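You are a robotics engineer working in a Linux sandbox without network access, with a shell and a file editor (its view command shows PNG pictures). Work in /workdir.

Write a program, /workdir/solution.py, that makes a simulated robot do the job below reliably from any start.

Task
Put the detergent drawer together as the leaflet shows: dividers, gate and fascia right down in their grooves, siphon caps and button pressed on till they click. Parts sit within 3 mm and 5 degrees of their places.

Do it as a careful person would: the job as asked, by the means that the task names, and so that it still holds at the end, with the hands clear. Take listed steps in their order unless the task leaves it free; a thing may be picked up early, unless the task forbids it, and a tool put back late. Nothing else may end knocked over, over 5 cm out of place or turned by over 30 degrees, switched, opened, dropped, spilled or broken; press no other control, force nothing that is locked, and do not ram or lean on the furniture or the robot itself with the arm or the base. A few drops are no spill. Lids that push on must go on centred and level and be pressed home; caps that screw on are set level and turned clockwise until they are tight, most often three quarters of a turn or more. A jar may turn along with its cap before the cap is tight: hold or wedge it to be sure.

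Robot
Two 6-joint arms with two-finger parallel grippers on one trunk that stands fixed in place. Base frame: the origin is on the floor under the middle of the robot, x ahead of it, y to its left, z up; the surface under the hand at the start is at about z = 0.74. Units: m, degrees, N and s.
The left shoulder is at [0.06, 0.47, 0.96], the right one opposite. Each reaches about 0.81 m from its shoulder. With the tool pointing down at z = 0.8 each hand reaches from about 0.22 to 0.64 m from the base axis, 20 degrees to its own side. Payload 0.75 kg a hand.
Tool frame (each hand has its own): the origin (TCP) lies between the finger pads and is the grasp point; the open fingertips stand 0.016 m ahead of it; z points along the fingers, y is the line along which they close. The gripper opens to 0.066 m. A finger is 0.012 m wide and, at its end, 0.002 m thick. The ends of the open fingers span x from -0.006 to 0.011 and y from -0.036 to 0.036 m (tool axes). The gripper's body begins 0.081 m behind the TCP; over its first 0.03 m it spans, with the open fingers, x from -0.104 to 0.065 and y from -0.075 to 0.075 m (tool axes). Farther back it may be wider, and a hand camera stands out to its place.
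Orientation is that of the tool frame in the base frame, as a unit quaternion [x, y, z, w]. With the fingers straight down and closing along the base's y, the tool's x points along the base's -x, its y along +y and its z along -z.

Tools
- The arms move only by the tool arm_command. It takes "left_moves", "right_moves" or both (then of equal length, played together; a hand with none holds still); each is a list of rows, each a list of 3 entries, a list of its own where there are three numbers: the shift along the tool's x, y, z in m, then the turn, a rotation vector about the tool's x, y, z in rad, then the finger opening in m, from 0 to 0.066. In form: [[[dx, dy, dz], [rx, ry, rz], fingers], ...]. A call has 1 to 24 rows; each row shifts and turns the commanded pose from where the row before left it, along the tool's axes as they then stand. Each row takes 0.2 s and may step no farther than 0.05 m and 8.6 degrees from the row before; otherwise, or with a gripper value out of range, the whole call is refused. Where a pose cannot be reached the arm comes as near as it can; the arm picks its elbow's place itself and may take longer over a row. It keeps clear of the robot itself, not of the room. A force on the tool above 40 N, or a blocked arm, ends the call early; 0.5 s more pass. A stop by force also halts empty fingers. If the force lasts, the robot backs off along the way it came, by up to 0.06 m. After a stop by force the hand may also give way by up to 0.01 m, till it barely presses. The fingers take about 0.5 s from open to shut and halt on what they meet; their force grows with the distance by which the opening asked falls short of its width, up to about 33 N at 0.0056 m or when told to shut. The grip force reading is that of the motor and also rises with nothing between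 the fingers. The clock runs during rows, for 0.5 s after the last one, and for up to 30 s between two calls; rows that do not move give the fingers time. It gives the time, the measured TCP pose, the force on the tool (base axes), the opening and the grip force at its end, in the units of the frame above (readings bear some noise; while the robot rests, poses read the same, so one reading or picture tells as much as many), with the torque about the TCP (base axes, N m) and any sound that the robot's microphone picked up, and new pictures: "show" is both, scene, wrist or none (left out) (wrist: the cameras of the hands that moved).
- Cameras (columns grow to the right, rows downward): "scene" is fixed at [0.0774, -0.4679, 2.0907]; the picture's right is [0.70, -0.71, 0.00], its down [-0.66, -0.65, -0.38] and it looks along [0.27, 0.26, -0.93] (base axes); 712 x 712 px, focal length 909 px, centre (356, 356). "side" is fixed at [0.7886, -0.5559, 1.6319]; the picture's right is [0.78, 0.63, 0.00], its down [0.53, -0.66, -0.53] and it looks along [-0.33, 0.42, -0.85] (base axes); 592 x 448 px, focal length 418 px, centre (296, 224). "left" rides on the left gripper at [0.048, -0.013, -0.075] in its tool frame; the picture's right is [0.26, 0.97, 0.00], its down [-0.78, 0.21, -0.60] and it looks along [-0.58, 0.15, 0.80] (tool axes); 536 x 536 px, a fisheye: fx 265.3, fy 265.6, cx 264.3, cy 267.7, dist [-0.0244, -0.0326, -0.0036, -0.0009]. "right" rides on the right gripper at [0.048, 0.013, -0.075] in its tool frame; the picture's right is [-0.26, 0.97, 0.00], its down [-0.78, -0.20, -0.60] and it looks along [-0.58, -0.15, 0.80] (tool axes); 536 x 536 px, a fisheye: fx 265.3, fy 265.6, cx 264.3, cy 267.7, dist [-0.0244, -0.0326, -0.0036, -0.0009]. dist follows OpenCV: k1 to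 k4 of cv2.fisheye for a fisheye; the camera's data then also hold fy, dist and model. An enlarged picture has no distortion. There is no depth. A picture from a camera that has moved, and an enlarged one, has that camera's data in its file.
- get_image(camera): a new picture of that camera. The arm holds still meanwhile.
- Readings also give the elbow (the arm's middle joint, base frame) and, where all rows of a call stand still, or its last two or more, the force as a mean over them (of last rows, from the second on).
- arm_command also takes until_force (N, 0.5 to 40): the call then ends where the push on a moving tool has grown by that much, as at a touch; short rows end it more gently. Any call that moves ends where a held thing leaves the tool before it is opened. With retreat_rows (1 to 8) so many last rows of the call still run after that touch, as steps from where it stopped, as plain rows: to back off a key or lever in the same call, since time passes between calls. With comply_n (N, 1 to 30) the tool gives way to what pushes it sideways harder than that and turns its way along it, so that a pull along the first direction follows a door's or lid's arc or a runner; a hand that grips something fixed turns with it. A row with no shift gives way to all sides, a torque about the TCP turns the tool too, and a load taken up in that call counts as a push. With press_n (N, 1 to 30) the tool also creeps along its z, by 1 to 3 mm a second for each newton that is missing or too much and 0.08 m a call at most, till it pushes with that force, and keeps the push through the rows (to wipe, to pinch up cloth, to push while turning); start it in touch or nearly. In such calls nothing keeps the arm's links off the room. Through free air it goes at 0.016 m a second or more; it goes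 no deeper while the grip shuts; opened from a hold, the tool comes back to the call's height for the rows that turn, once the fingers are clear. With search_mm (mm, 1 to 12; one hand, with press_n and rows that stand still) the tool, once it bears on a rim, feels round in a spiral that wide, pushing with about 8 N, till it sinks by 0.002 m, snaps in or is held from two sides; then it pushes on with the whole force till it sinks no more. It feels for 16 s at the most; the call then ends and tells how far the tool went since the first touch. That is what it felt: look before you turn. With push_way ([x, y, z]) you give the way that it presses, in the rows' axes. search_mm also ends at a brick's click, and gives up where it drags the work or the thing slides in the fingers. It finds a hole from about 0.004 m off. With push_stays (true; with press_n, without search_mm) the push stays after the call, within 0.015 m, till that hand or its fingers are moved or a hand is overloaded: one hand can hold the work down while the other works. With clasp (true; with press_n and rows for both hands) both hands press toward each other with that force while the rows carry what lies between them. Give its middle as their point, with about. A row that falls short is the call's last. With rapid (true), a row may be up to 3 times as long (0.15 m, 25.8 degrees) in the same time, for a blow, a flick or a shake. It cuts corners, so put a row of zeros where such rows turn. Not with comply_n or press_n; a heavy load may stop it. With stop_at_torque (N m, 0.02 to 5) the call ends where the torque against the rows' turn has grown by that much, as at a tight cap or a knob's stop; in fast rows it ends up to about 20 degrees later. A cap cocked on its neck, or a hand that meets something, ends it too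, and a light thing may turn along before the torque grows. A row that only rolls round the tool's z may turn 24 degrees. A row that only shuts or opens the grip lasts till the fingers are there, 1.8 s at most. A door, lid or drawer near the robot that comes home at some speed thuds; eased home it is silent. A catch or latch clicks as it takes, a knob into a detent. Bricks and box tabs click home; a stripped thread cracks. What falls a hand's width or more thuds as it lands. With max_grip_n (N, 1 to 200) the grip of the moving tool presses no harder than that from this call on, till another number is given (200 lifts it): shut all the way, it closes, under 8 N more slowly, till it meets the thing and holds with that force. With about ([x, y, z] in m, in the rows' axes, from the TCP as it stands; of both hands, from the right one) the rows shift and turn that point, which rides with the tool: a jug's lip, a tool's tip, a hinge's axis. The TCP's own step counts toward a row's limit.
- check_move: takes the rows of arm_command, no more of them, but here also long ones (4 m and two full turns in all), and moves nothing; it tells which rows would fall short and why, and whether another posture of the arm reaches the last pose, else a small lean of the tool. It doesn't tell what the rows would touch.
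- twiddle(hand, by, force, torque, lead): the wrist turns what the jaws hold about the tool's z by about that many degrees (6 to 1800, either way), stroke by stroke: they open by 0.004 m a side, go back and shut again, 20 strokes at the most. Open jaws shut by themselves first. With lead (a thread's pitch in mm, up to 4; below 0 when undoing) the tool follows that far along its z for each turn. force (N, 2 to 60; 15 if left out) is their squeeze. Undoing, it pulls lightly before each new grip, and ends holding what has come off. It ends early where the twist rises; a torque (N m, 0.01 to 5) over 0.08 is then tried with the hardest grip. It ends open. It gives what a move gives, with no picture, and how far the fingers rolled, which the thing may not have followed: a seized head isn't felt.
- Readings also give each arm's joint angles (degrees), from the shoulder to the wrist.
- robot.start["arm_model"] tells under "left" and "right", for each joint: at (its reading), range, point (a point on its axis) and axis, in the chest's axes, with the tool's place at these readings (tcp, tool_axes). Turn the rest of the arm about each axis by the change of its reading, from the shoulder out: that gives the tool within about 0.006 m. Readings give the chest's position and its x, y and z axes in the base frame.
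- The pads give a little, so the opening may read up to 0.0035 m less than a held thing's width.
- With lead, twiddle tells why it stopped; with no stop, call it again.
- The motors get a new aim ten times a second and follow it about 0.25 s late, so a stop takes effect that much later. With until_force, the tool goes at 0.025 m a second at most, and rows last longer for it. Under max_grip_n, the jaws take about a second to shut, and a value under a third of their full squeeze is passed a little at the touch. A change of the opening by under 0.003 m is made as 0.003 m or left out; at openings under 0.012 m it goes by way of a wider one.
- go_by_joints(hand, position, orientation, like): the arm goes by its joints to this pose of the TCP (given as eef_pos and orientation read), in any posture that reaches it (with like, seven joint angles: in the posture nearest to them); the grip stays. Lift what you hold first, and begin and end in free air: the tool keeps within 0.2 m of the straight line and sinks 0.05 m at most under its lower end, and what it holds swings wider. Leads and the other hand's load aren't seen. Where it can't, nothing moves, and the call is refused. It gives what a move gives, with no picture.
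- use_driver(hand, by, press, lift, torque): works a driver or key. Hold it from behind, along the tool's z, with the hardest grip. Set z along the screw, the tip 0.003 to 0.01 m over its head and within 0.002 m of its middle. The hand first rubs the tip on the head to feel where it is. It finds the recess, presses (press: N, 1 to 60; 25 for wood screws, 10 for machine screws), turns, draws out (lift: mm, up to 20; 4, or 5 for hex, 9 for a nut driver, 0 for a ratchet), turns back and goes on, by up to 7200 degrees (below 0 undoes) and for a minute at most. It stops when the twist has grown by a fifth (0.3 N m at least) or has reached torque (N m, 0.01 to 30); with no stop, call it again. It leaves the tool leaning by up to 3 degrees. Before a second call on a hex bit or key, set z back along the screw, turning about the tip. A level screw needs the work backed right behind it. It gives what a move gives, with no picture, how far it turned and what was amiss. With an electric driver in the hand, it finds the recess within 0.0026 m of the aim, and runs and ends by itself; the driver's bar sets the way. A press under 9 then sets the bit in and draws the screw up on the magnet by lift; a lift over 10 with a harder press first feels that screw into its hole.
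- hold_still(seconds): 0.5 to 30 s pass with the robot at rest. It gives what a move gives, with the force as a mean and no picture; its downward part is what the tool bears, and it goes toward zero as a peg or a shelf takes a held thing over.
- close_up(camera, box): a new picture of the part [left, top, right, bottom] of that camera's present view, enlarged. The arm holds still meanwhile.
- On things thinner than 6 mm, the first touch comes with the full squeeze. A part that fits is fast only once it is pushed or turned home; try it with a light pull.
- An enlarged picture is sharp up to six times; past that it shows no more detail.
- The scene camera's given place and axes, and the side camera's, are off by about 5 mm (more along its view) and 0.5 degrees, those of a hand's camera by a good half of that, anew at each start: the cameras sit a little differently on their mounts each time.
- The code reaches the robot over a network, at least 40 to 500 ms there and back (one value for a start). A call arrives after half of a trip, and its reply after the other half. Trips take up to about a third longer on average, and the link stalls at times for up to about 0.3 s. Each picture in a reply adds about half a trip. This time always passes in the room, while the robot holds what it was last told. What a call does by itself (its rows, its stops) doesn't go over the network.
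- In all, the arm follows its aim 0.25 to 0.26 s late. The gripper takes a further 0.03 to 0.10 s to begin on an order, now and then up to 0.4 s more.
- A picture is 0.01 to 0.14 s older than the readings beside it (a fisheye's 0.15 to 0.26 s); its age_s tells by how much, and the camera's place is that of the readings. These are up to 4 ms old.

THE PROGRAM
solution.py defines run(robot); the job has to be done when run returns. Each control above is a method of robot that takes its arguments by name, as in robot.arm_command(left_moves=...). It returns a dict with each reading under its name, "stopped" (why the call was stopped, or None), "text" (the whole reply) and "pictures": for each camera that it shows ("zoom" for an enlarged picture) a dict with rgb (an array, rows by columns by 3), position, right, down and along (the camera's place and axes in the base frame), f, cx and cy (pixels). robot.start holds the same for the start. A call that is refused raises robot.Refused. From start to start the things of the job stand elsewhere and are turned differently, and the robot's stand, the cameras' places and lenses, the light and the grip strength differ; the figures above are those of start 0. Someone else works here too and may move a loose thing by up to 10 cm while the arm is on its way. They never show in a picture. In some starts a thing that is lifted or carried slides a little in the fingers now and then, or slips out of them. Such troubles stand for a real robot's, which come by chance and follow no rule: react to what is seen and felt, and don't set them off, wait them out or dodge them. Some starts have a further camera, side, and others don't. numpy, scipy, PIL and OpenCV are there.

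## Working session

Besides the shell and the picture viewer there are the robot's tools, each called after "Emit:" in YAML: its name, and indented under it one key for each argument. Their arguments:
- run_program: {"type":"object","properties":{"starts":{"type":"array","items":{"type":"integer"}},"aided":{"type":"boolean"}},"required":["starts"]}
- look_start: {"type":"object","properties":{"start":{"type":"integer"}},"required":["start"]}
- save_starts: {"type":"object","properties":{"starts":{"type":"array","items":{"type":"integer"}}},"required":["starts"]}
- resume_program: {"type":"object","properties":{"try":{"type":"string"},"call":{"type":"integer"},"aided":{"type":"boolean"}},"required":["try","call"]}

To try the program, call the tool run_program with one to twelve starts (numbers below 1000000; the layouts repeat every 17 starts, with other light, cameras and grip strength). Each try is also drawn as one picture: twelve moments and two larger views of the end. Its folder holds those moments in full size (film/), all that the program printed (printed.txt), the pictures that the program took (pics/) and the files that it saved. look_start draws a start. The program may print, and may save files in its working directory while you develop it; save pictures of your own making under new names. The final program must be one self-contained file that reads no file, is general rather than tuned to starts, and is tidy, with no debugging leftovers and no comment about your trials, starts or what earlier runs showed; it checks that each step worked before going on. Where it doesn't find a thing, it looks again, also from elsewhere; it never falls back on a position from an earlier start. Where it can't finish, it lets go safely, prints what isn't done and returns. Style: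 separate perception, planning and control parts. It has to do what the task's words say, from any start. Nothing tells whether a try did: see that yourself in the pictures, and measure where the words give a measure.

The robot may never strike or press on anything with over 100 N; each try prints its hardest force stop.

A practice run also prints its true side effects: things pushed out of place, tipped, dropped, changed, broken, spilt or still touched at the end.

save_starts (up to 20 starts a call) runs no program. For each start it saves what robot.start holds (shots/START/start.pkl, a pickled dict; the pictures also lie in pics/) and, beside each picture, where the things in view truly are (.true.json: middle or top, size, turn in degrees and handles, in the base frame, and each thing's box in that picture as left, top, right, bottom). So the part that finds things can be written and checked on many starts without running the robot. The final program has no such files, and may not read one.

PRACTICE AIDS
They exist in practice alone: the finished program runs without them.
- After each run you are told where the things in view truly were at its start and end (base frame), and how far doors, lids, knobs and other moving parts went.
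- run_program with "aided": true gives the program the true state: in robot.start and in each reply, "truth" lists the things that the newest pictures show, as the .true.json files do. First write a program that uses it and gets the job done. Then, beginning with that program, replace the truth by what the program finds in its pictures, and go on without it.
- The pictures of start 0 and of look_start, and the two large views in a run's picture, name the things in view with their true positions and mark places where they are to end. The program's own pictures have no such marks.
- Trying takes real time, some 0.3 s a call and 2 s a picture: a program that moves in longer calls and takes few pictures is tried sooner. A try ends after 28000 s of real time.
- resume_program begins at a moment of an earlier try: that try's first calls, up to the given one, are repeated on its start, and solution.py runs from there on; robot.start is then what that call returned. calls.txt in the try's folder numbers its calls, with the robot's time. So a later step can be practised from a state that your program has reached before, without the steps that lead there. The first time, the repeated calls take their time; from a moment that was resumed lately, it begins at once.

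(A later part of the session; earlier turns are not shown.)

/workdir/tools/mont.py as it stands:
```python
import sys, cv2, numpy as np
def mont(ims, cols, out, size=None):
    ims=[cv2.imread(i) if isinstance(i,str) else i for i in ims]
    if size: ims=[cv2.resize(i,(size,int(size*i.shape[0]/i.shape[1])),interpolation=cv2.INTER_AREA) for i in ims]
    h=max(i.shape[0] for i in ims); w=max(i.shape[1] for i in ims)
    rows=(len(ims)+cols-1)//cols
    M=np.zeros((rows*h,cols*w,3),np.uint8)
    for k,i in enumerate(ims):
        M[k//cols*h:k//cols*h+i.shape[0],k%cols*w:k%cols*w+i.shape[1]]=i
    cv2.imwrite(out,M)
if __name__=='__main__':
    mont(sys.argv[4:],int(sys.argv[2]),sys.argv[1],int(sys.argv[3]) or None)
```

Emit:
run_program:
  starts: [173,190,182,183,184,185,186,187]

```text
start 173: the program ran to its end; ended at 420 s after 165 calls; force stops 0; side effects: none; picture: runs/065_start173/film.png
truly, at the start (base frame, m): detergent drawer middle [0.459, -0.142, 0.764], turned 178.0 degrees; long divider middle [0.556, -0.439, 0.771], turned -91.0 degrees; short divider middle [0.535, 0.117, 0.771], turned -90.0 degrees; short divider middle [0.535, 0.052, 0.771], turned -90.0 degrees; liquid gate middle [0.425, 0.084, 0.776], turned -90.0 degrees; softener cover middle [0.476, -0.437, 0.759], turned -91.0 degrees; drawer fascia middle [0.556, 0.274, 0.775], turned 97.0 degrees; siphon cap middle [0.356, -0.342, 0.757], turned -94.0 degrees; siphon cap middle [0.366, -0.424, 0.757], turned -126.0 degrees; release button middle [0.445, -0.557, 0.757], turned -63.0 degrees; divider board middle [0.485, 0.122, 0.75], turned -90.0 degrees; siphon board middle [0.471, -0.437, 0.751], turned -91.0 degrees; drawer leaflet middle [0.734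, -0.198, 0.873], turned -90.0 degrees
truly, at the end (base frame, m): detergent drawer middle [0.459, -0.142, 0.764], turned 178.0 degrees; long divider middle [0.556, -0.439, 0.771], turned -91.0 degrees; short divider middle [0.535, 0.117, 0.771], turned -90.0 degrees; short divider middle [0.535, 0.052, 0.771], turned -90.0 degrees; liquid gate middle [0.425, 0.084, 0.776], turned -90.0 degrees; softener cover middle [0.476, -0.437, 0.759], turned -91.0 degrees; drawer fascia middle [0.556, 0.274, 0.775], turned 97.0 degrees; siphon cap middle [0.417, -0.276, 0.76], turned -75.0 degrees; siphon cap middle [0.367, -0.425, 0.757], turned -43.0 degrees; release button middle [0.445, -0.557, 0.757], turned -63.0 degrees
there is no way to get the long divider to its place
there is no way to get the long divider to its place
there is no way to get the long divider to its place
there is no way to get the long divider to its place
there is no way to get the long divider to its place
there is no way to get the long divider to its place
there is no way to get the long divider to its place
there is no way to get the long divider to its place
there is no way to get the long divider to its place
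Not done: long divider, short divider, short divider, gate, cap, cap, cover, button, fascia

start 190: the program ran to its end; ended at 1055 s after 498 calls; force stops 0; side effects: none; picture: runs/065_start190/film.png
truly, at the start (base frame, m): detergent drawer middle [0.459, -0.142, 0.764], turned 178.0 degrees; long divider middle [0.556, -0.439, 0.771], turned -91.0 degrees; short divider middle [0.535, 0.117, 0.771], turned -90.0 degrees; short divider middle [0.535, 0.052, 0.771], turned -90.0 degrees; liquid gate middle [0.425, 0.084, 0.776], turned -90.0 degrees; softener cover middle [0.476, -0.437, 0.759], turned -91.0 degrees; drawer fascia middle [0.556, 0.274, 0.775], turned 97.0 degrees; siphon cap middle [0.356, -0.342, 0.757], turned -94.0 degrees; siphon cap middle [0.366, -0.424, 0.757], turned -126.0 degrees; release button middle [0.445, -0.557, 0.757], turned -63.0 degrees; divider board middle [0.485, 0.122, 0.75], turned -90.0 degrees; siphon board middle [0.471, -0.437, 0.751], turned -91.0 degrees; drawer leaflet middle [0.734, -0.198, 0.873], turned -90.0 degrees
truly, at the end (base frame, m): detergent drawer middle [0.472, -0.089, 0.764], turned -3.0 degrees; long divider middle [0.472, -0.089, 0.766], turned -3.0 degrees; short divider middle [0.437, -0.06, 0.766], turned 178.0 degrees; short divider middle [0.511, -0.063, 0.766], turned 178.0 degrees; liquid gate middle [0.461, -0.117, 0.771], turned 177.0 degrees; softener cover middle [0.511, -0.063, 0.792], turned -3.0 degrees; drawer fascia middle [0.354, -0.084, 0.775], turned -2.0 degrees; siphon cap middle [0.474, -0.061, 0.766], turned 174.0 degrees; siphon cap middle [0.548, -0.065, 0.766], turned -28.0 degrees; release button middle [0.569, -0.122, 0.785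], turned -3.0 degrees
The drawer is put together.

start 182: the program ran to its end; ended at 1994 s after 1120 calls; force stops 0; side effects: none; picture: runs/065_start182/film.png
truly, at the start (base frame, m): detergent drawer middle [0.432, -0.045, 0.764], turned -161.0 degrees; long divider middle [0.51, -0.375, 0.771], turned -97.0 degrees; short divider middle [0.455, 0.22, 0.771], turned -96.0 degrees; short divider middle [0.448, 0.155, 0.771], turned -96.0 degrees; liquid gate middle [0.342, 0.199, 0.776], turned -96.0 degrees; softener cover middle [0.431, -0.366, 0.759], turned -97.0 degrees; drawer fascia middle [0.412, 0.292, 0.784], turned -96.0 degrees; siphon cap middle [0.393, -0.26, 0.757], turned -11.0 degrees; siphon cap middle [0.311, -0.288, 0.756], turned 157.0 degrees; release button middle [0.346, -0.476, 0.757], turned -44.0 degrees; divider board middle [0.406, 0.23, 0.75], turned -96.0 degrees; siphon board middle [0.426, -0.365, 0.751], turned -97.0 degrees; drawer leaflet middle [0.716, -0.057, 0.873], turned -84.0 degrees
truly, at the end (base frame, m): detergent drawer middle [0.356, -0.043, 0.764], turned -102.0 degrees; long divider middle [0.356, -0.043, 0.766], turned -102.0 degrees; short divider middle [0.376, -0.086, 0.766], turned 78.0 degrees; short divider middle [0.391, -0.013, 0.766], turned 78.0 degrees; liquid gate middle [0.331, -0.027, 0.771], turned -101.0 degrees; softener cover middle [0.376, -0.085, 0.792], turned 78.0 degrees; drawer fascia middle [0.381, 0.072, 0.775], turned -102.0 degrees; siphon cap middle [0.384, -0.05, 0.766], turned -68.0 degrees; siphon cap middle [0.369, -0.122, 0.766], turned -80.0 degrees; release button middle [0.309, -0.134, 0.785], turned -102.0 degrees
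the long divider does not enter its guide
the long divider does not enter its guide
the long divider is not the right way round in the fingers
The drawer is put together.

start 183: the program ran to its end; ended at 1423 s after 690 calls; force stops 0; side effects: none; picture: runs/065_start183/film.png
truly, at the start (base frame, m): detergent drawer middle [0.432, -0.08, 0.764], turned 166.0 degrees; long divider middle [0.524, -0.315, 0.771], turned -91.0 degrees; short divider middle [0.444, 0.247, 0.771], turned -93.0 degrees; short divider middle [0.44, 0.182, 0.771], turned -93.0 degrees; liquid gate middle [0.332, 0.22, 0.776], turned -93.0 degrees; softener cover middle [0.444, -0.314, 0.759], turned -91.0 degrees; drawer fascia middle [0.398, 0.317, 0.784], turned -93.0 degrees; siphon cap middle [0.31, -0.241, 0.754], turned -161.0 degrees; siphon cap middle [0.37, -0.288, 0.757], turned -69.0 degrees; release button middle [0.367, -0.459, 0.748], turned 130.0 degrees; divider board middle [0.394, 0.255, 0.75], turned -93.0 degrees; siphon board middle [0.439, -0.313, 0.751], turned -91.0 degrees
truly, at the end (base frame, m): detergent drawer middle [0.351, -0.013, 0.764], turned -96.0 degrees; long divider middle [0.351, -0.012, 0.766], turned -96.0 degrees; short divider middle [0.383, 0.021, 0.766], turned 84.0 degrees; short divider middle [0.375, -0.053, 0.766], turned 84.0 degrees; liquid gate middle [0.324, 0.0, 0.771], turned 85.0 degrees; softener cover middle [0.375, -0.053, 0.792], turned -96.0 degrees; drawer fascia middle [0.362, 0.105, 0.775], turned -96.0 degrees; siphon cap middle [0.371, -0.09, 0.766], turned -88.0 degrees; siphon cap middle [0.379, -0.016, 0.766], turned -35.0 degrees; release button middle [0.313, -0.108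, 0.785], turned -96.0 degrees
the right arm was stopped: stopped in row 7 (right hand): the held thing left the tool; the commanded pose is now the measured one
the button does not get to its place
the button is not where it was
the button is not where it was
The drawer is put together.

start 184: the program ran to its end; ended at 1238 s after 616 calls; force stops 0; side effects: none; picture: runs/065_start184/film.png
truly, at the start (base frame, m): detergent drawer middle [0.561, -0.127, 0.764], turned -165.0 degrees; long divider middle [0.629, -0.443, 0.771], turned -94.0 degrees; short divider middle [0.591, 0.116, 0.771], turned -92.0 degrees; short divider middle [0.589, 0.051, 0.771], turned -92.0 degrees; liquid gate middle [0.48, 0.086, 0.776], turned -92.0 degrees; softener cover middle [0.549, -0.437, 0.759], turned -94.0 degrees; drawer fascia middle [0.566, 0.29, 0.754], turned 67.0 degrees; siphon cap middle [0.41, -0.364, 0.748], turned 176.0 degrees; siphon cap middle [0.473, -0.431, 0.769], turned -94.0 degrees; release button middle [0.518, -0.584, 0.748], turned -16.0 degrees; divider board middle [0.541, 0.122, 0.75], turned -92.0 degrees
truly, at the end (base frame, m): detergent drawer middle [0.525, -0.104, 0.764], turned 2.0 degrees; long divider middle [0.525, -0.104, 0.766], turned 2.0 degrees; short divider middle [0.488, -0.077, 0.766], turned -177.0 degrees; short divider middle [0.562, -0.074, 0.766], turned -178.0 degrees; liquid gate middle [0.516, -0.132, 0.771], turned 2.0 degrees; softener cover middle [0.562, -0.074, 0.792], turned 2.0 degrees; drawer fascia middle [0.407, -0.108, 0.775], turned 2.0 degrees; siphon cap middle [0.599, -0.073, 0.766], turned 79.0 degrees; siphon cap middle [0.525, -0.076, 0.766], turned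 98.0 degrees; release button middle [0.625, -0.128, 0.785], turned 1.0 degrees
the fingers do not get to the short divider
The drawer is put together.

start 185: the program ran to its end; ended at 1097 s after 508 calls; force stops 0; side effects: none; picture: runs/065_start185/film.png
truly, at the start (base frame, m): detergent drawer middle [0.479, -0.132, 0.764], turned 39.0 degrees; long divider middle [0.552, -0.422, 0.771], turned -91.0 degrees; short divider middle [0.53, 0.155, 0.771], turned -93.0 degrees; short divider middle [0.527, 0.09, 0.771], turned -93.0 degrees; liquid gate middle [0.419, 0.127, 0.776], turned -93.0 degrees; softener cover middle [0.476, -0.445, 0.759], turned 91.0 degrees; drawer fascia middle [0.467, 0.273, 0.784], turned 68.0 degrees; siphon cap middle [0.359, -0.31, 0.757], turned 107.0 degrees; siphon cap middle [0.357, -0.404, 0.757], turned 38.0 degrees; release button middle [0.354, -0.495, 0.757], turned 47.0 degrees; divider board middle [0.481, 0.162, 0.75], turned -93.0 degrees; siphon board middle [0.449, -0.401, 0.751], turned -87.0 degrees; drawer leaflet middle [0.767, -0.156, 0.873], turned -83.0 degrees
truly, at the end (base frame, m): detergent drawer middle [0.433, -0.112, 0.764], turned -81.0 degrees; long divider middle [0.433, -0.113, 0.766], turned -81.0 degrees; short divider middle [0.455, -0.073, 0.766], turned 99.0 degrees; short divider middle [0.466, -0.146, 0.766], turned 99.0 degrees; liquid gate middle [0.403, -0.107, 0.771], turned 98.0 degrees; softener cover middle [0.467, -0.146, 0.792], turned 99.0 degrees; drawer fascia middle [0.415, 0.004, 0.775], turned -81.0 degrees; siphon cap middle [0.472, -0.182, 0.766], turned -51.0 degrees; siphon cap middle [0.461, -0.109, 0.766], turned -177.0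 degrees; release button middle [0.42, -0.214, 0.785], turned -82.0 degrees
the fingers missed the fascia
The drawer is put together.

start 186: the program ran to its end; ended at 1767 s after 848 calls; force stops 0; side effects: dd siphon0 on the floor; picture: runs/065_start186/film.png
truly, at the start (base frame, m): detergent drawer middle [0.448, -0.152, 0.764], turned 139.0 degrees; long divider middle [0.52, -0.438, 0.771], turned -90.0 degrees; short divider middle [0.504, 0.108, 0.771], turned -94.0 degrees; short divider middle [0.499, 0.044, 0.771], turned -94.0 degrees; liquid gate middle [0.392, 0.084, 0.776], turned -94.0 degrees; softener cover middle [0.44, -0.438, 0.759], turned -90.0 degrees; drawer fascia middle [0.457, 0.213, 0.784], turned 96.0 degrees; siphon cap middle [0.303, -0.318, 0.748], turned -167.0 degrees; siphon cap middle [0.335, -0.431, 0.757], turned 164.0 degrees; release button middle [0.339, -0.551, 0.757], turned 83.0 degrees; divider board middle [0.455, 0.117, 0.75], turned -94.0 degrees; siphon board middle [0.435, -0.438, 0.751], turned -90.0 degrees; drawer leaflet middle [0.716, -0.246, 0.873], turned -84.0 degrees
truly, at the end (base frame, m): detergent drawer middle [0.405, -0.075, 0.764], turned -1.0 degrees; long divider middle [0.404, -0.075, 0.766], turned -1.0 degrees; short divider middle [0.369, -0.047, 0.766], turned 179.0 degrees; short divider middle [0.443, -0.047, 0.766], turned 179.0 degrees; liquid gate middle [0.394, -0.104, 0.771], turned 180.0 degrees; softener cover middle [0.432, -0.438, 0.759], turned -89.0 degrees; drawer fascia middle [0.458, 0.208, 0.784], turned 96.0 degrees; siphon cap middle [0.348, -0.387, 0.008], turned -112.0 degrees; siphon cap middle [0.406, -0.047, 0.766], turned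 18.0 degrees; release button middle [0.333, -0.554, 0.757], turned 84.0 degrees
the cap is not where it was
the cap is nowhere to be seen
the cap is nowhere to be seen
the cap is nowhere to be seen
the cap is nowhere to be seen
the cap is nowhere to be seen
the cap is nowhere to be seen
the cap is not where it was
the cap is nowhere to be seen
the cap is nowhere to be seen
Not done: cap, cover, button, fascia

start 187: the program ran to its end; ended at 1176 s after 512 calls; force stops 0; side effects: none; picture: runs/065_start187/film.png
truly, at the start (base frame, m): detergent drawer middle [0.49, -0.169, 0.764], turned 8.0 degrees; long divider middle [0.589, -0.428, 0.771], turned -89.0 degrees; short divider middle [0.52, 0.149, 0.771], turned -93.0 degrees; short divider middle [0.517, 0.084, 0.771], turned -93.0 degrees; liquid gate middle [0.408, 0.121, 0.776], turned -93.0 degrees; softener cover middle [0.509, -0.429, 0.759], turned -89.0 degrees; drawer fascia middle [0.473, 0.219, 0.784], turned -93.0 degrees; siphon cap middle [0.455, -0.34, 0.757], turned 35.0 degrees; siphon cap middle [0.428, -0.386, 0.757], turned -33.0 degrees; release button middle [0.367, -0.494, 0.748], turned -156.0 degrees; divider board middle [0.47, 0.156, 0.75], turned -93.0 degrees; siphon board middle [0.504, -0.429, 0.751], turned -89.0 degrees
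truly, at the end (base frame, m): detergent drawer middle [0.484, -0.091, 0.764], turned -25.0 degrees; long divider middle [0.484, -0.091, 0.766], turned -25.0 degrees; short divider middle [0.53, -0.081, 0.766], turned 155.0 degrees; short divider middle [0.463, -0.05, 0.766], turned 155.0 degrees; liquid gate middle [0.463, -0.112, 0.771], turned -25.0 degrees; softener cover middle [0.529, -0.081, 0.792], turned 155.0 degrees; drawer fascia middle [0.377, -0.041, 0.775], turned -25.0 degrees; siphon cap middle [0.564, -0.097, 0.766], turned 56.0 degrees; siphon cap middle [0.497, -0.066, 0.766], turned 43.0 degrees; release button middle [0.562, -0.158, 0.785], turned -25.0 degrees
The drawer is put together.
```

```bash
cd /workdir; cat tools/n.sh; cat tools/v.sh; head -c 5000 runs/065_start173/notes.txt; ls runs/065_start173 | head -50
```

```text
#!/bin/bash
# n.sh RUN FROM TO : condensed notes
awk -v a=${2:-0} -v b=${3:-99999} '{c=substr($1,2)+0; if($1 ~ /^\[[0-9]/){k=(c>=a&&c<=b)} if(k)print}' /workdir/runs/$1/notes.txt | grep -v "${X:-  aim\|find\| look \|in hand\|checkpoint [^t]\|mount\|cap end\|survey}" | sed 's/np.float64//g; s/  */ /g; s/\([0-9]\.[0-9][0-9][0-9]\)[0-9]*/\1/g' | cut -c1-${W:-170}
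#!/bin/bash
# v.sh RUN COLS SIZE n1 n2d ...
cd /workdir; r=$1; c=$2; s=$3; shift 3; rm -f view/a.png; f=""
for n in "$@"; do k=${n%d}; d=""; [ $k != $n ] && d=d; f="$f $(printf runs/$r/look%03d$d.jpg $k)"; done
python3 tools/mont.py view/a.png $c $s $f
[5 3s] mount left 0.98 [-2.26  2.08  0.29 -0.17  0.06  0.28]
[11 12s] mount right 0.98 [  2.65   1.11 -12.17   0.02   0.1    0.05]
[21 18s] find drawer 0.59 [ 0.47 -0.14  0.76] [-0. -0.  1.]
[21 18s] find siphon board 0.37 [0.5  0.14 0.75] [-0.  0.  1.]
[21 18s] find divider board 0.44 [0.5  0.12 0.75] [ 0. -0.  1.]
[21 18s] find siphon board 0.49 [ 0.48 -0.44  0.75] [-0. -0.  1.]
[21 18s] find drawer 0.77 [ 0.46 -0.14  0.76] [-0. -0.  1.]
[21 18s] find siphon board 0.67 [ 0.47 -0.44  0.75] [ 0. -0.  1.]
[21 18s] find divider board 0.67 [0.49 0.12 0.75] [-0. -0.  1.]
[21 18s] find leaflet 0.64 [ 0.72 -0.2   0.87] [-0.  0.  1.]
[21 18s] find cover 0.79 [ 0.48 -0.44  0.76] [-0. -0.  1.]
[21 18s] find gate 0.62 [0.43 0.09 0.78] [0.   0.01 1.  ]
[21 18s] find cap 0.79 [ 0.37 -0.42  0.76] [-0.99 -0.11 -0.08]
[21 18s] find cap 0.67 [ 0.36 -0.34  0.76] [-0.92  0.38  0.01]
[21 18s] find button 0.68 [ 0.45 -0.56  0.76] [-0.99 -0.05  0.09]
[21 18s] find fascia 0.7 [0.56 0.27 0.78] [-0.   -0.01  1.  ]
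[21 18s] find long divider 0.81 [ 0.56 -0.44  0.77] [ 0.02 -0.06  1.  ]
[21 18s] find short divider 0.58 [0.54 0.05 0.77] [ 0.01 -0.02  1.  ]
[21 18s] find short divider 0.58 [0.54 0.12 0.77] [-0.01  0.01  1.  ]
[21 18s] survey [('drawer', np.float64(0.77)), ('divider board', np.float64(0.67)), ('siphon board', np.float64(0.67)), ('leaflet', np.float64(0.64)), ('cover', np.float64(0.79)), ('gate', np.float64(0.62)), ('cap', np.float64(0.79)), ('cap', np.float64(0.67)), ('button', np.float64(0.68)), ('long divider', np.float64(0.81)), ('fascia', np.float64(0.7)), ('short divider', np.float64(0.58)), ('short divider', np.float64(0.58))]
[21 18s] checkpoint surveyed
[24 56s] look 1 [ -4.17 -17.57  -7.42   2.82  -3.12   5.91] drawe:0.59 sipho:0.68 cover:0.69 cap:0.80 cap:0.72 long :0.41 fasci:0.42
[24 56s] cap end 40 0.9 0.66 0.45 0.32 0.32
[24 56s] faces [0.42 0.4 ] 0.01 0.0
[25 56s] look 2 [ 0.17 -0.01 -0.61  0.09 -0.08 -0.1 ] drawe:0.59 divid:0.57 sipho:0.66 cover:0.72 cap:0.76 cap:0.72
[25 56s] cap end 40 0.89 0.66 0.49 0.57 0.89
[25 56s] take cap right -5.64 lean 45.0 [ 7.21 -0.   40.17] 0.016 0.007
[30 70s] look 3 [ 3.03  0.54 -0.44 -0.14 -0.23  0.14] drawe:0.59 sipho:0.89 cap:0.72
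[31 72s]   aim [-1.32  1.25  0.03  0.31 -0.    0.23] [-3.2 -1.5  3.6]
[32 72s] look 4 [ 0.53 -0.25 -0.72  0.11  0.29 -0.04] drawe:0.60 sipho:0.86 cover:0.64 cap:0.69
[33 75s]   aim [-0.94 -0.51 -1.43  0.01  0.08  0.09] [-3.4 -1.2  3.6]
[34 77s]   aim [-1.23 -0.2   0.42  0.   -0.06  0.03] [-3.3 -0.1  3.5]
[35 78s] gripped [-0.33 -1.82 -0.64] 0.0149
[37 80s] hangs 17 [17. 14. 14. 14.  0.  0.  1.  0.]
[39 83s] hangs 38 [25. 22. 18. 23.  0.  1.  1.  1.]
[41 83s]   in hand [0. 0. 0. 0. 0. 0.]
[41 83s] slid in hand [ 2.22 -0.04 -1.81]
[41 83s] look 5 [-1.21  0.26  0.71 -0.02  0.4   0.48] drawe:0.69 sipho:0.87 cover:0.82 cap:0.73
[41 83s] next long divider None -inf best -inf
[41 83s] TROUBLE there is no way to get the long divider to its place
[41 83s] checkpoint trouble
[53 115s] find siphon board 0.7 [ 0.47 -0.44  0.75] [-0. -0.  1.]
[53 115s] find divider board 0.68 [0.49 0.12 0.75] [0. 0. 1.]
[53 115s] find leaflet 0.64 [ 0.72 -0.2   0.87] [-0.  0.  1.]
[53 115s] find cover 0.79 [ 0.48 -0.44  0.76] [-0. -0.  1.]
[53 115s] find gate 0.62 [0.43 0.09 0.78] [0.   0.01 1.  ]
[53 115s] find cap 0.75 [ 0.37 -0.42  0.76] [-0.99 -0.14  0.02]
[53 115s] find button 0.66 [ 0.45 -0.56  0.76] [-0.99 -0.05  0.09]
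[53 115s] find fascia 0.71 [0.56 0.27 0.78] [-0.   -0.01  1.  ]
[53 115s] find long divider 0.81 [ 0.56 -0.44  0.77] [ 0.02 -0.06  1.  ]
[53 115s] find short divider 0.59 [0.54 0.05 0.77] [-0.    0.01  1.  ]
[53 115s] find short divider 0.58 [0.54 0.12 0.77] [-0.    0.01  1.  ]
[53 115s] survey [('drawer', np.float64(0.77)), ('siphon board', np.float64(0.7)), ('divider board', np.float64(0.68)), ('leaflet', np.float64(0.64)), ('cap', np.float64(0.73)), ('cover', np.float64(0.79)), ('gate', np.float64(0.62)), ('cap', np.float64(0.75)), ('button', np.float64(0.66)), ('long divider', np.float64(0.81)), ('fascia', np.float64(0.71)), ('short divider', np.float64(0.59)), ('short divider', np.float64(0.58))]
[53 115s] next long divider None -inf best -inf
[53 115s] TROUBLE there is no way to get the long divider to its place
[53 115s] checkpoint trouble
[67 115s] find siphon board 0.67 [ 0.47 -0.44  0.75] [-0.  0.  1.]
[67 115s] find divider board 0.67 [0.49 0.12 0.75] [0. 0. 1.]
[67 115s] find leaflet 0.66 [ 0.72 -0.2   0.87] [-0.  0.  1.]
[67 115s] find cover 0.73 [ 0.48 -0.44  0.76] [-0. -0.  1.]
[67 115s] find gate 0.53 [0.43 0.09 0.78] [0.   0.01 1.  ]
[67 115s] find cap 0.75 [ 0.37 -0.42  0.76] [-0.99 -0.15 -0.  ]
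[67 115s] find button 0.69 [ 0.45 -0.56  0.76] [-1.   -0.01  0.  ]
[67 115s] find fascia 0.75 [0.56 0.27 0.78] [-0. -0.  1.]
[67 115s] find long divider 0.77 [ 0.56 -0.44  0.77] [0.01 0.   1.  ]
[67 115s] find short divider 0.55 [0.54 0.05 0.77] [-0.    0.01  1.  ]
[67 115s] find short divider 0.53 [0.54 0.12 0.77] [-0.    0.01  1.  ]
[67 1calls.txt
film
film.png
log.pkl
look001.jpg
look001.pkl
look002.jpg
look002.pkl
look003.jpg
look003.pkl
look004.jpg
look004.pkl
look005.jpg
look005.pkl
look005d.jpg
look006.jpg
look006.pkl
look006d.jpg
look007.jpg
look007.pkl
notes.txt
pics
printed.txt
solution.py
state021.pkl
state041.pkl
state053.pkl
state067.pkl
state081.pkl
state090.pkl
state099.pkl
state113.pkl
state127.pkl
state136.pkl
```

View /workdir/runs/065_start173/film.png

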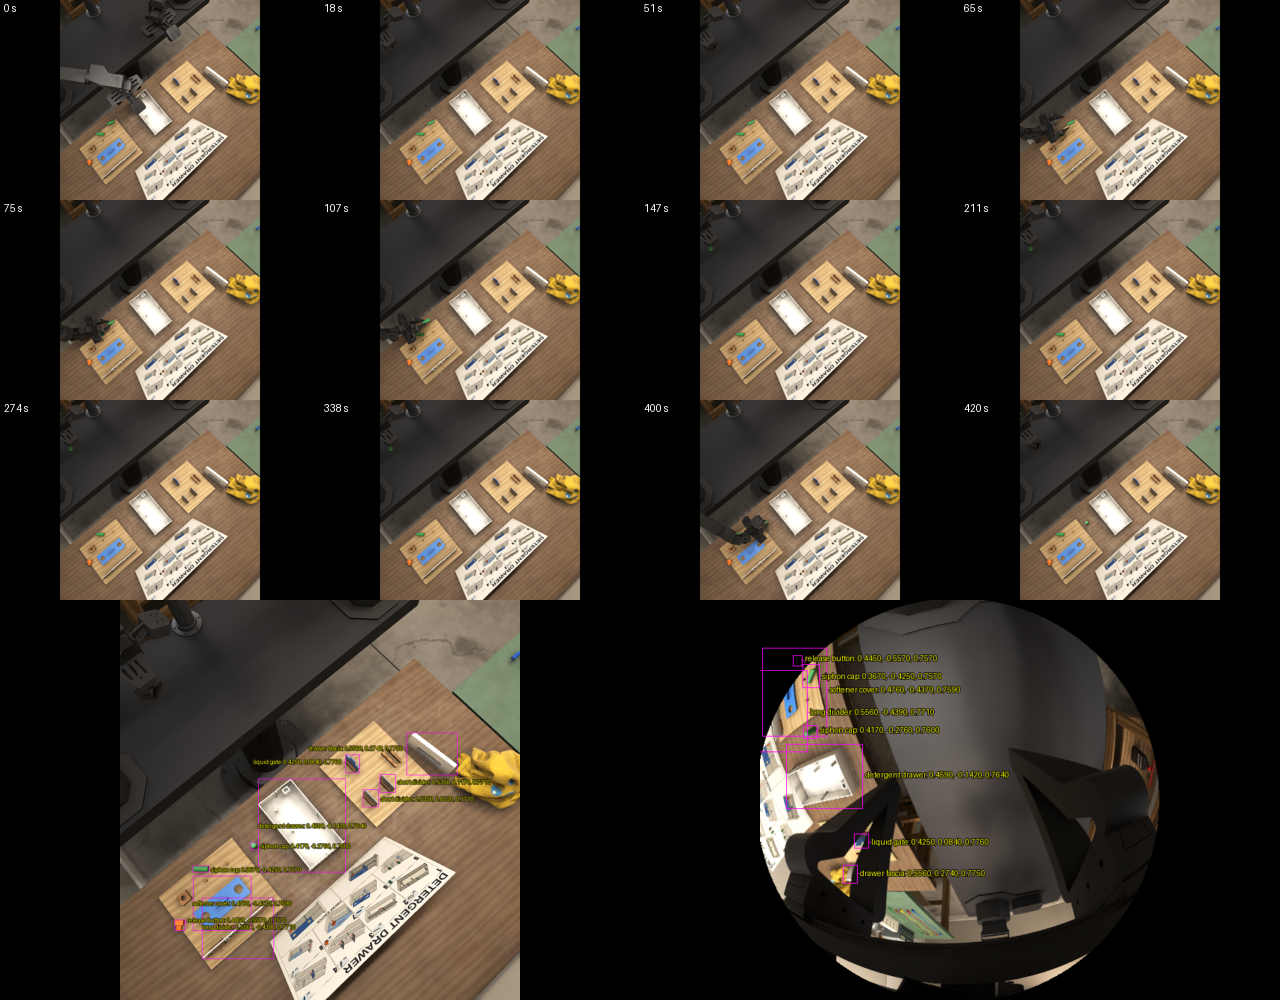

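```bash
cd /workdir; grep -n "cap\|TROUBLE\|slide\|slid " runs/065_start186/notes.txt | grep -v " look \|find\|survey" | sed 's/np.float64//g; s/  */ /g' | cut -c1-170 | head -70
```

```text
28:[29 66s] cap end 0 0.14 0.79 0.44 0.27 0.27
72:[67 154s] slide to [ 0.4 -0.08] -1.493395750135676 15
82:[82 184s] slid to [ 0.4 -0.07] -0.45270396212450187
96:[103 229s] slid in hand [ 2.87 -0.09 -2.18]
202:[194 422s] next cap -9.4 -6.6 best -5.0
205:[199 435s] TROUBLE the cap is not where it was
216:[209 448s] next cap None -inf best -inf
220:[216 489s] cap end 0 0.23 0.62 0.59 0.45 0.45
222:[219 492s] cap end 0 0.26 0.46 0.61 0.23 0.68
223:[219 492s] take cap right -2.2 lean 15.0 [10.63 2.85 26.2 ] 0.016 0.013000000000000001
235:[234 514s] cap end 40 0.93 0.38 0.84 0.39 1.07
239:[237 522s] cap end 40 0.93 0.43 0.73 0.65 1.72
243:[243 531s] next cap -6.9 -5.9 best -3.7
246:[248 547s] take cap right -5.86 lean 40.0 [ 7.02 0. 37.92] 0.016 0.013000000000000001
277:[276 592s] off seat cap 0.58 [-0.1 0.15 1.22] 1.2489719510234802
280:[279 600s] off seat cap 0.27 [-0.02 0.03 1.72] 1.7531818731665958
289:[287 614s] off seat cap 0.27 [0.05 0.11 0.22] 0.23590530807398277
290:[287 614s] checkpoint done cap
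327:[343 741s] TROUBLE the cap is nowhere to be seen
373:[405 875s] TROUBLE the cap is nowhere to be seen
419:[473 1018s] TROUBLE the cap is nowhere to be seen
465:[541 1151s] TROUBLE the cap is nowhere to be seen
511:[603 1279s] TROUBLE the cap is nowhere to be seen
557:[665 1408s] TROUBLE the cap is nowhere to be seen
578:[698 1460s] next cap -13.1 -14.3 best -11.7
581:[702 1475s] TROUBLE the cap is not where it was
627:[771 1614s] TROUBLE the cap is nowhere to be seen
673:[833 1746s] TROUBLE the cap is nowhere to be seen
```

View /workdir/runs/065_start186/film.png

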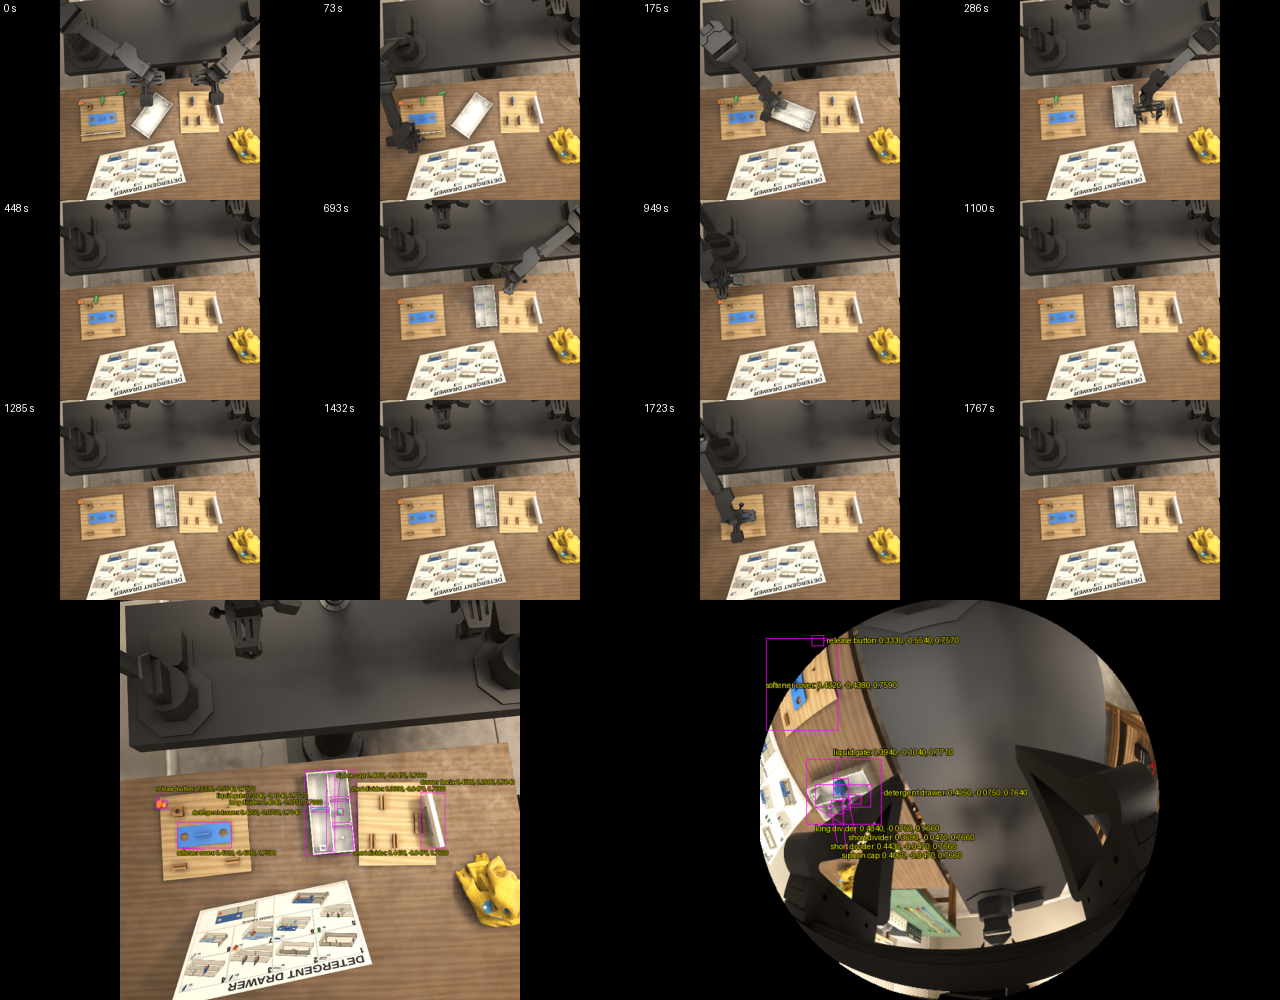

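```bash
cd /workdir; X="find\|mount\|survey" tools/n.sh 065_start186 20 66; cat exp/edge3.py; grep -n "def at_brink" -A22 src/50_planning.py
```

```text
[23 55s] look 1 [-2.62 2.75 -0.48 0.44 1.85 2.51] sipho:0.77 cover:0.78 cap:0.67 cap:0.65 long :0.86
[23 55s] take long divider right -1.44 lean 6.0 [16.8 0. 42. ] 0.003 0.013
[27 63s] look 2 [-0.11 -0.27 0.13 -0.11 0.17 -0.01] sipho:0.66 cover:0.65 long :0.85
[28 66s] aim [ 1.34 0.24 1.96 -0.03 -0.27 0.12] [-1.6 0.9 3.1]
[29 66s] look 3 [-0.38 -0.11 -0.63 0.05 0.1 0.07] sipho:0.66 cover:0.76 cap:0.61 long :0.81
[29 66s] cap end 0 0.14 0.79 0.44 0.27 0.27
[30 68s] aim [-2.15 -0.26 -1.81 0.03 0.51 -0.02] [1.6 0.3 3.1]
[31 70s] aim [-0.85 0.22 -1.42 0.01 0.19 -0.26] [2. 0. 1.8]
[31 70s] floor 1.421
[32 72s] aim [-1.58 -0.31 -1.4 -0.07 0.27 -0.26] [2.2 0.3 2.4]
[33 74s] aim [-0.73 0.33 -0.99 0.11 0.1 -0.12] [ 2.7 -0.2 1.4]
[34 76s] gripped [ 0.45 -0.99 2.3 ] 0.001
[35 78s] SOUND ['heard: thud, thud']
[36 78s] hangs 15 [56. 62. 43. 57. 63. 0. 1. 1. 1. 1.]
[38 81s] hangs 32 [46. 30. 17. 21. 88. 0. 1. 1. 1. 1.]
[41 87s] hangs 18 [80. 78. 32. 34. 78. 0. 1. 1. 1. 0.]
[43 91s] hangs 36 [104. 35. 0. 34. 57. 0. 1. 1. 1. 1.]
[45 91s] in hand [0. 0. 0. 0. 0. 0.]
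[45 91s] look 4 [-0.34 6.47 -0.77 -0.01 0.15 0.32] sipho:0.65 cover:0.72 cap:0.00 long :0.58
[48 107s] checkpoint hover
[49 107s] in hand [0. 0. 0. 0. 0. 0.]
[49 107s] look 5 [-0.91 2.67 -0.92 0.01 -0.4 -0.09] drawe:0.67 sipho:0.55 divid:0.68 long :0.54
[49 107s] rel [-6.64 4.24 28.59 -6.59 4.42 33.28] 11.9
[49 107s] try 1 [111.5 0. 0. ] False
[50 111s] aim [-0.92 0.76 -0.91 -0.09 0.02 0.25] [1.1 1.8 2.5]
[51 111s] look 6 [-0.58 -1.38 -0.11 -0.04 -0.09 -0.09] drawe:0.68 divid:0.57 long :0.52
[51 111s] rel [-8.61 -0.64 8.83 -8.53 0.37 14.6 ] 0.8
[52 114s] aim [ 0.59 -0.89 0.7 0.04 -0.15 -0.05] [1.6 1. 2.1]
[53 114s] look 7 [-0.52 -1.44 -0.68 -0.37 0.19 0.23] drawe:0.67 divid:0.63 long :0.51
[53 114s] rel [-3.26 -0.94 2.93 -3.17 -0.98 9.53] 1.3
[54 116s] aim [ 0.59 0.49 0.76 0.19 -0.19 0.12] [1.7 1.9 2.1]
[55 118s] aim [-1.61 0.1 0.09 -0.08 0.15 -0.04] [0.9 0.9 1.8]
[56 121s] aim [-0.02 0.01 0.62 -0.08 0.15 -0.15] [2. 1.2 2.2]
[57 121s] look 8 [-0.27 -0.93 0.25 -0.34 0.02 0.11] drawe:0.67 divid:0.65 long :0.52
[57 121s] rel [-4.4 0.26 2.04 -4.3 -0.22 8.49] 0.6
[59 123s] in hand [0. 0. 0. 0. 0. 0.]
[59 123s] look 9 [-0.49 -0.31 0.07 0. 0.02 0.04] drawe:0.68 divid:0.61 long :0.48
[59 123s] rel [ 1.37 -0.42 -8.02 1.45 0.41 -2.07] 1.4
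[59 123s] down 0.000
[61 128s] in hand [0. 0. 0. 0. 0. 0.]
[61 128s] look 10 [ 0.13 -0.23 -0.15 -0.13 -0.04 0.04] drawe:0.71 divid:0.64 long :0.45
[61 128s] rel [ -0.32 -0.38 -43.01 -0.32 -0.44 -43.3 ] 25.2
[63 132s] checkpoint released
[64 132s] look 11 [-0.18 -0. -0.03 0.39 -0.13 -0.21] drawe:0.69 divid:0.61 long :0.50
[64 132s] off seat long divider 0.5 [-0.26 -0.35 0.3 ] 0.467
[64 132s] checkpoint done long divider
[64 132s] next short divider -7.1 -6.6 best -1.5
[64 132s] station [ 0.4 -0.08] -1 -1.5 -1.5
import sys,glob,re;sys.path.insert(0,'tools')
from dev import *
G=load_src();globals().update({k:v for k,v in G.items() if k[:2]!='__'})
for run in sorted(glob.glob('runs/0*_start*')):
    try: t=open(run+'/notes.txt').read()
    except: continue
    m=re.search(r'\[(\d+) \d+s\] checkpoint surveyed',t)
    if not m: continue
    try: job,_=state(G,run[5:],int(m.group(1)))
    except Exception as e: continue
    w=job.world
    for c in w.loose('cap'):
        if at_brink(c,Relief(w.boards)):
            p=plan_putting_aside(w,job.arms,job.steps,c)
            print(run[5:],int(run.split('start')[1])%17,c.middle(),p and (round(p.quality,1),p.goal[:3,3],p.goal[:3,2],round(lean(c.pose()@p.grip))),'drawer',w.drawer.middle()[:2],'board',w.named('siphon board')[0].middle()[:2])
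156:def at_brink(thing, relief):
157-    """Whether a lying cap would roll off its board at a slight jolt, and so is best taken first."""
158-    axis = thing.pose()[:3, 2]
159-    beside = thing.middle() + np.array(box((-1, 1), (-1, 1), (0,))) @ [0.0105 * np.cross(axis, Z), 0.015 * axis, Z]
160-    free_side = (relief.under(beside, 0).reshape(2, 2) < TABLE + 0.002).all(1).any()
161-    return thing.name == "cap" and thing.lies() and relief.under(thing.middle(), 2) > TABLE + 0.002 and free_side
162-
163-
164-def choices_for(arms, things, bodies):
165-    """All ways to come by one of these things; one that is in a hand already leaves no other."""
166-    for arm in arms:
167-        if arm.holds in things:
168-            grip = gather([(inverse(arm.holds.frame.T), arm.width + 0.001, 0.0, 0.0, arm.holds.may_seat)])
169-            return [Choice(arm, arm.holds, grip, np.zeros(1))]
170-    found, with_it = [], Relief(bodies)
171-    for thing in things:
172-        grips = GRIPS[thing.name]
173-        tools = thing.pose() @ grips.poses
174-        around, slope = Relief([body for body in bodies if body is not thing]), norm(log_rot(level(thing.pose())))
175-        free = taking_quality(tools, grips, around, with_it, slope) + 2 * at_brink(thing, around)
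176-        for arm in arms:
177-            quality = (free + reach_quality(arm, tools)).reshape(thing.kind.turns, -1)
178-            usable = np.flatnonzero(quality.max(0) > -np.inf)
```

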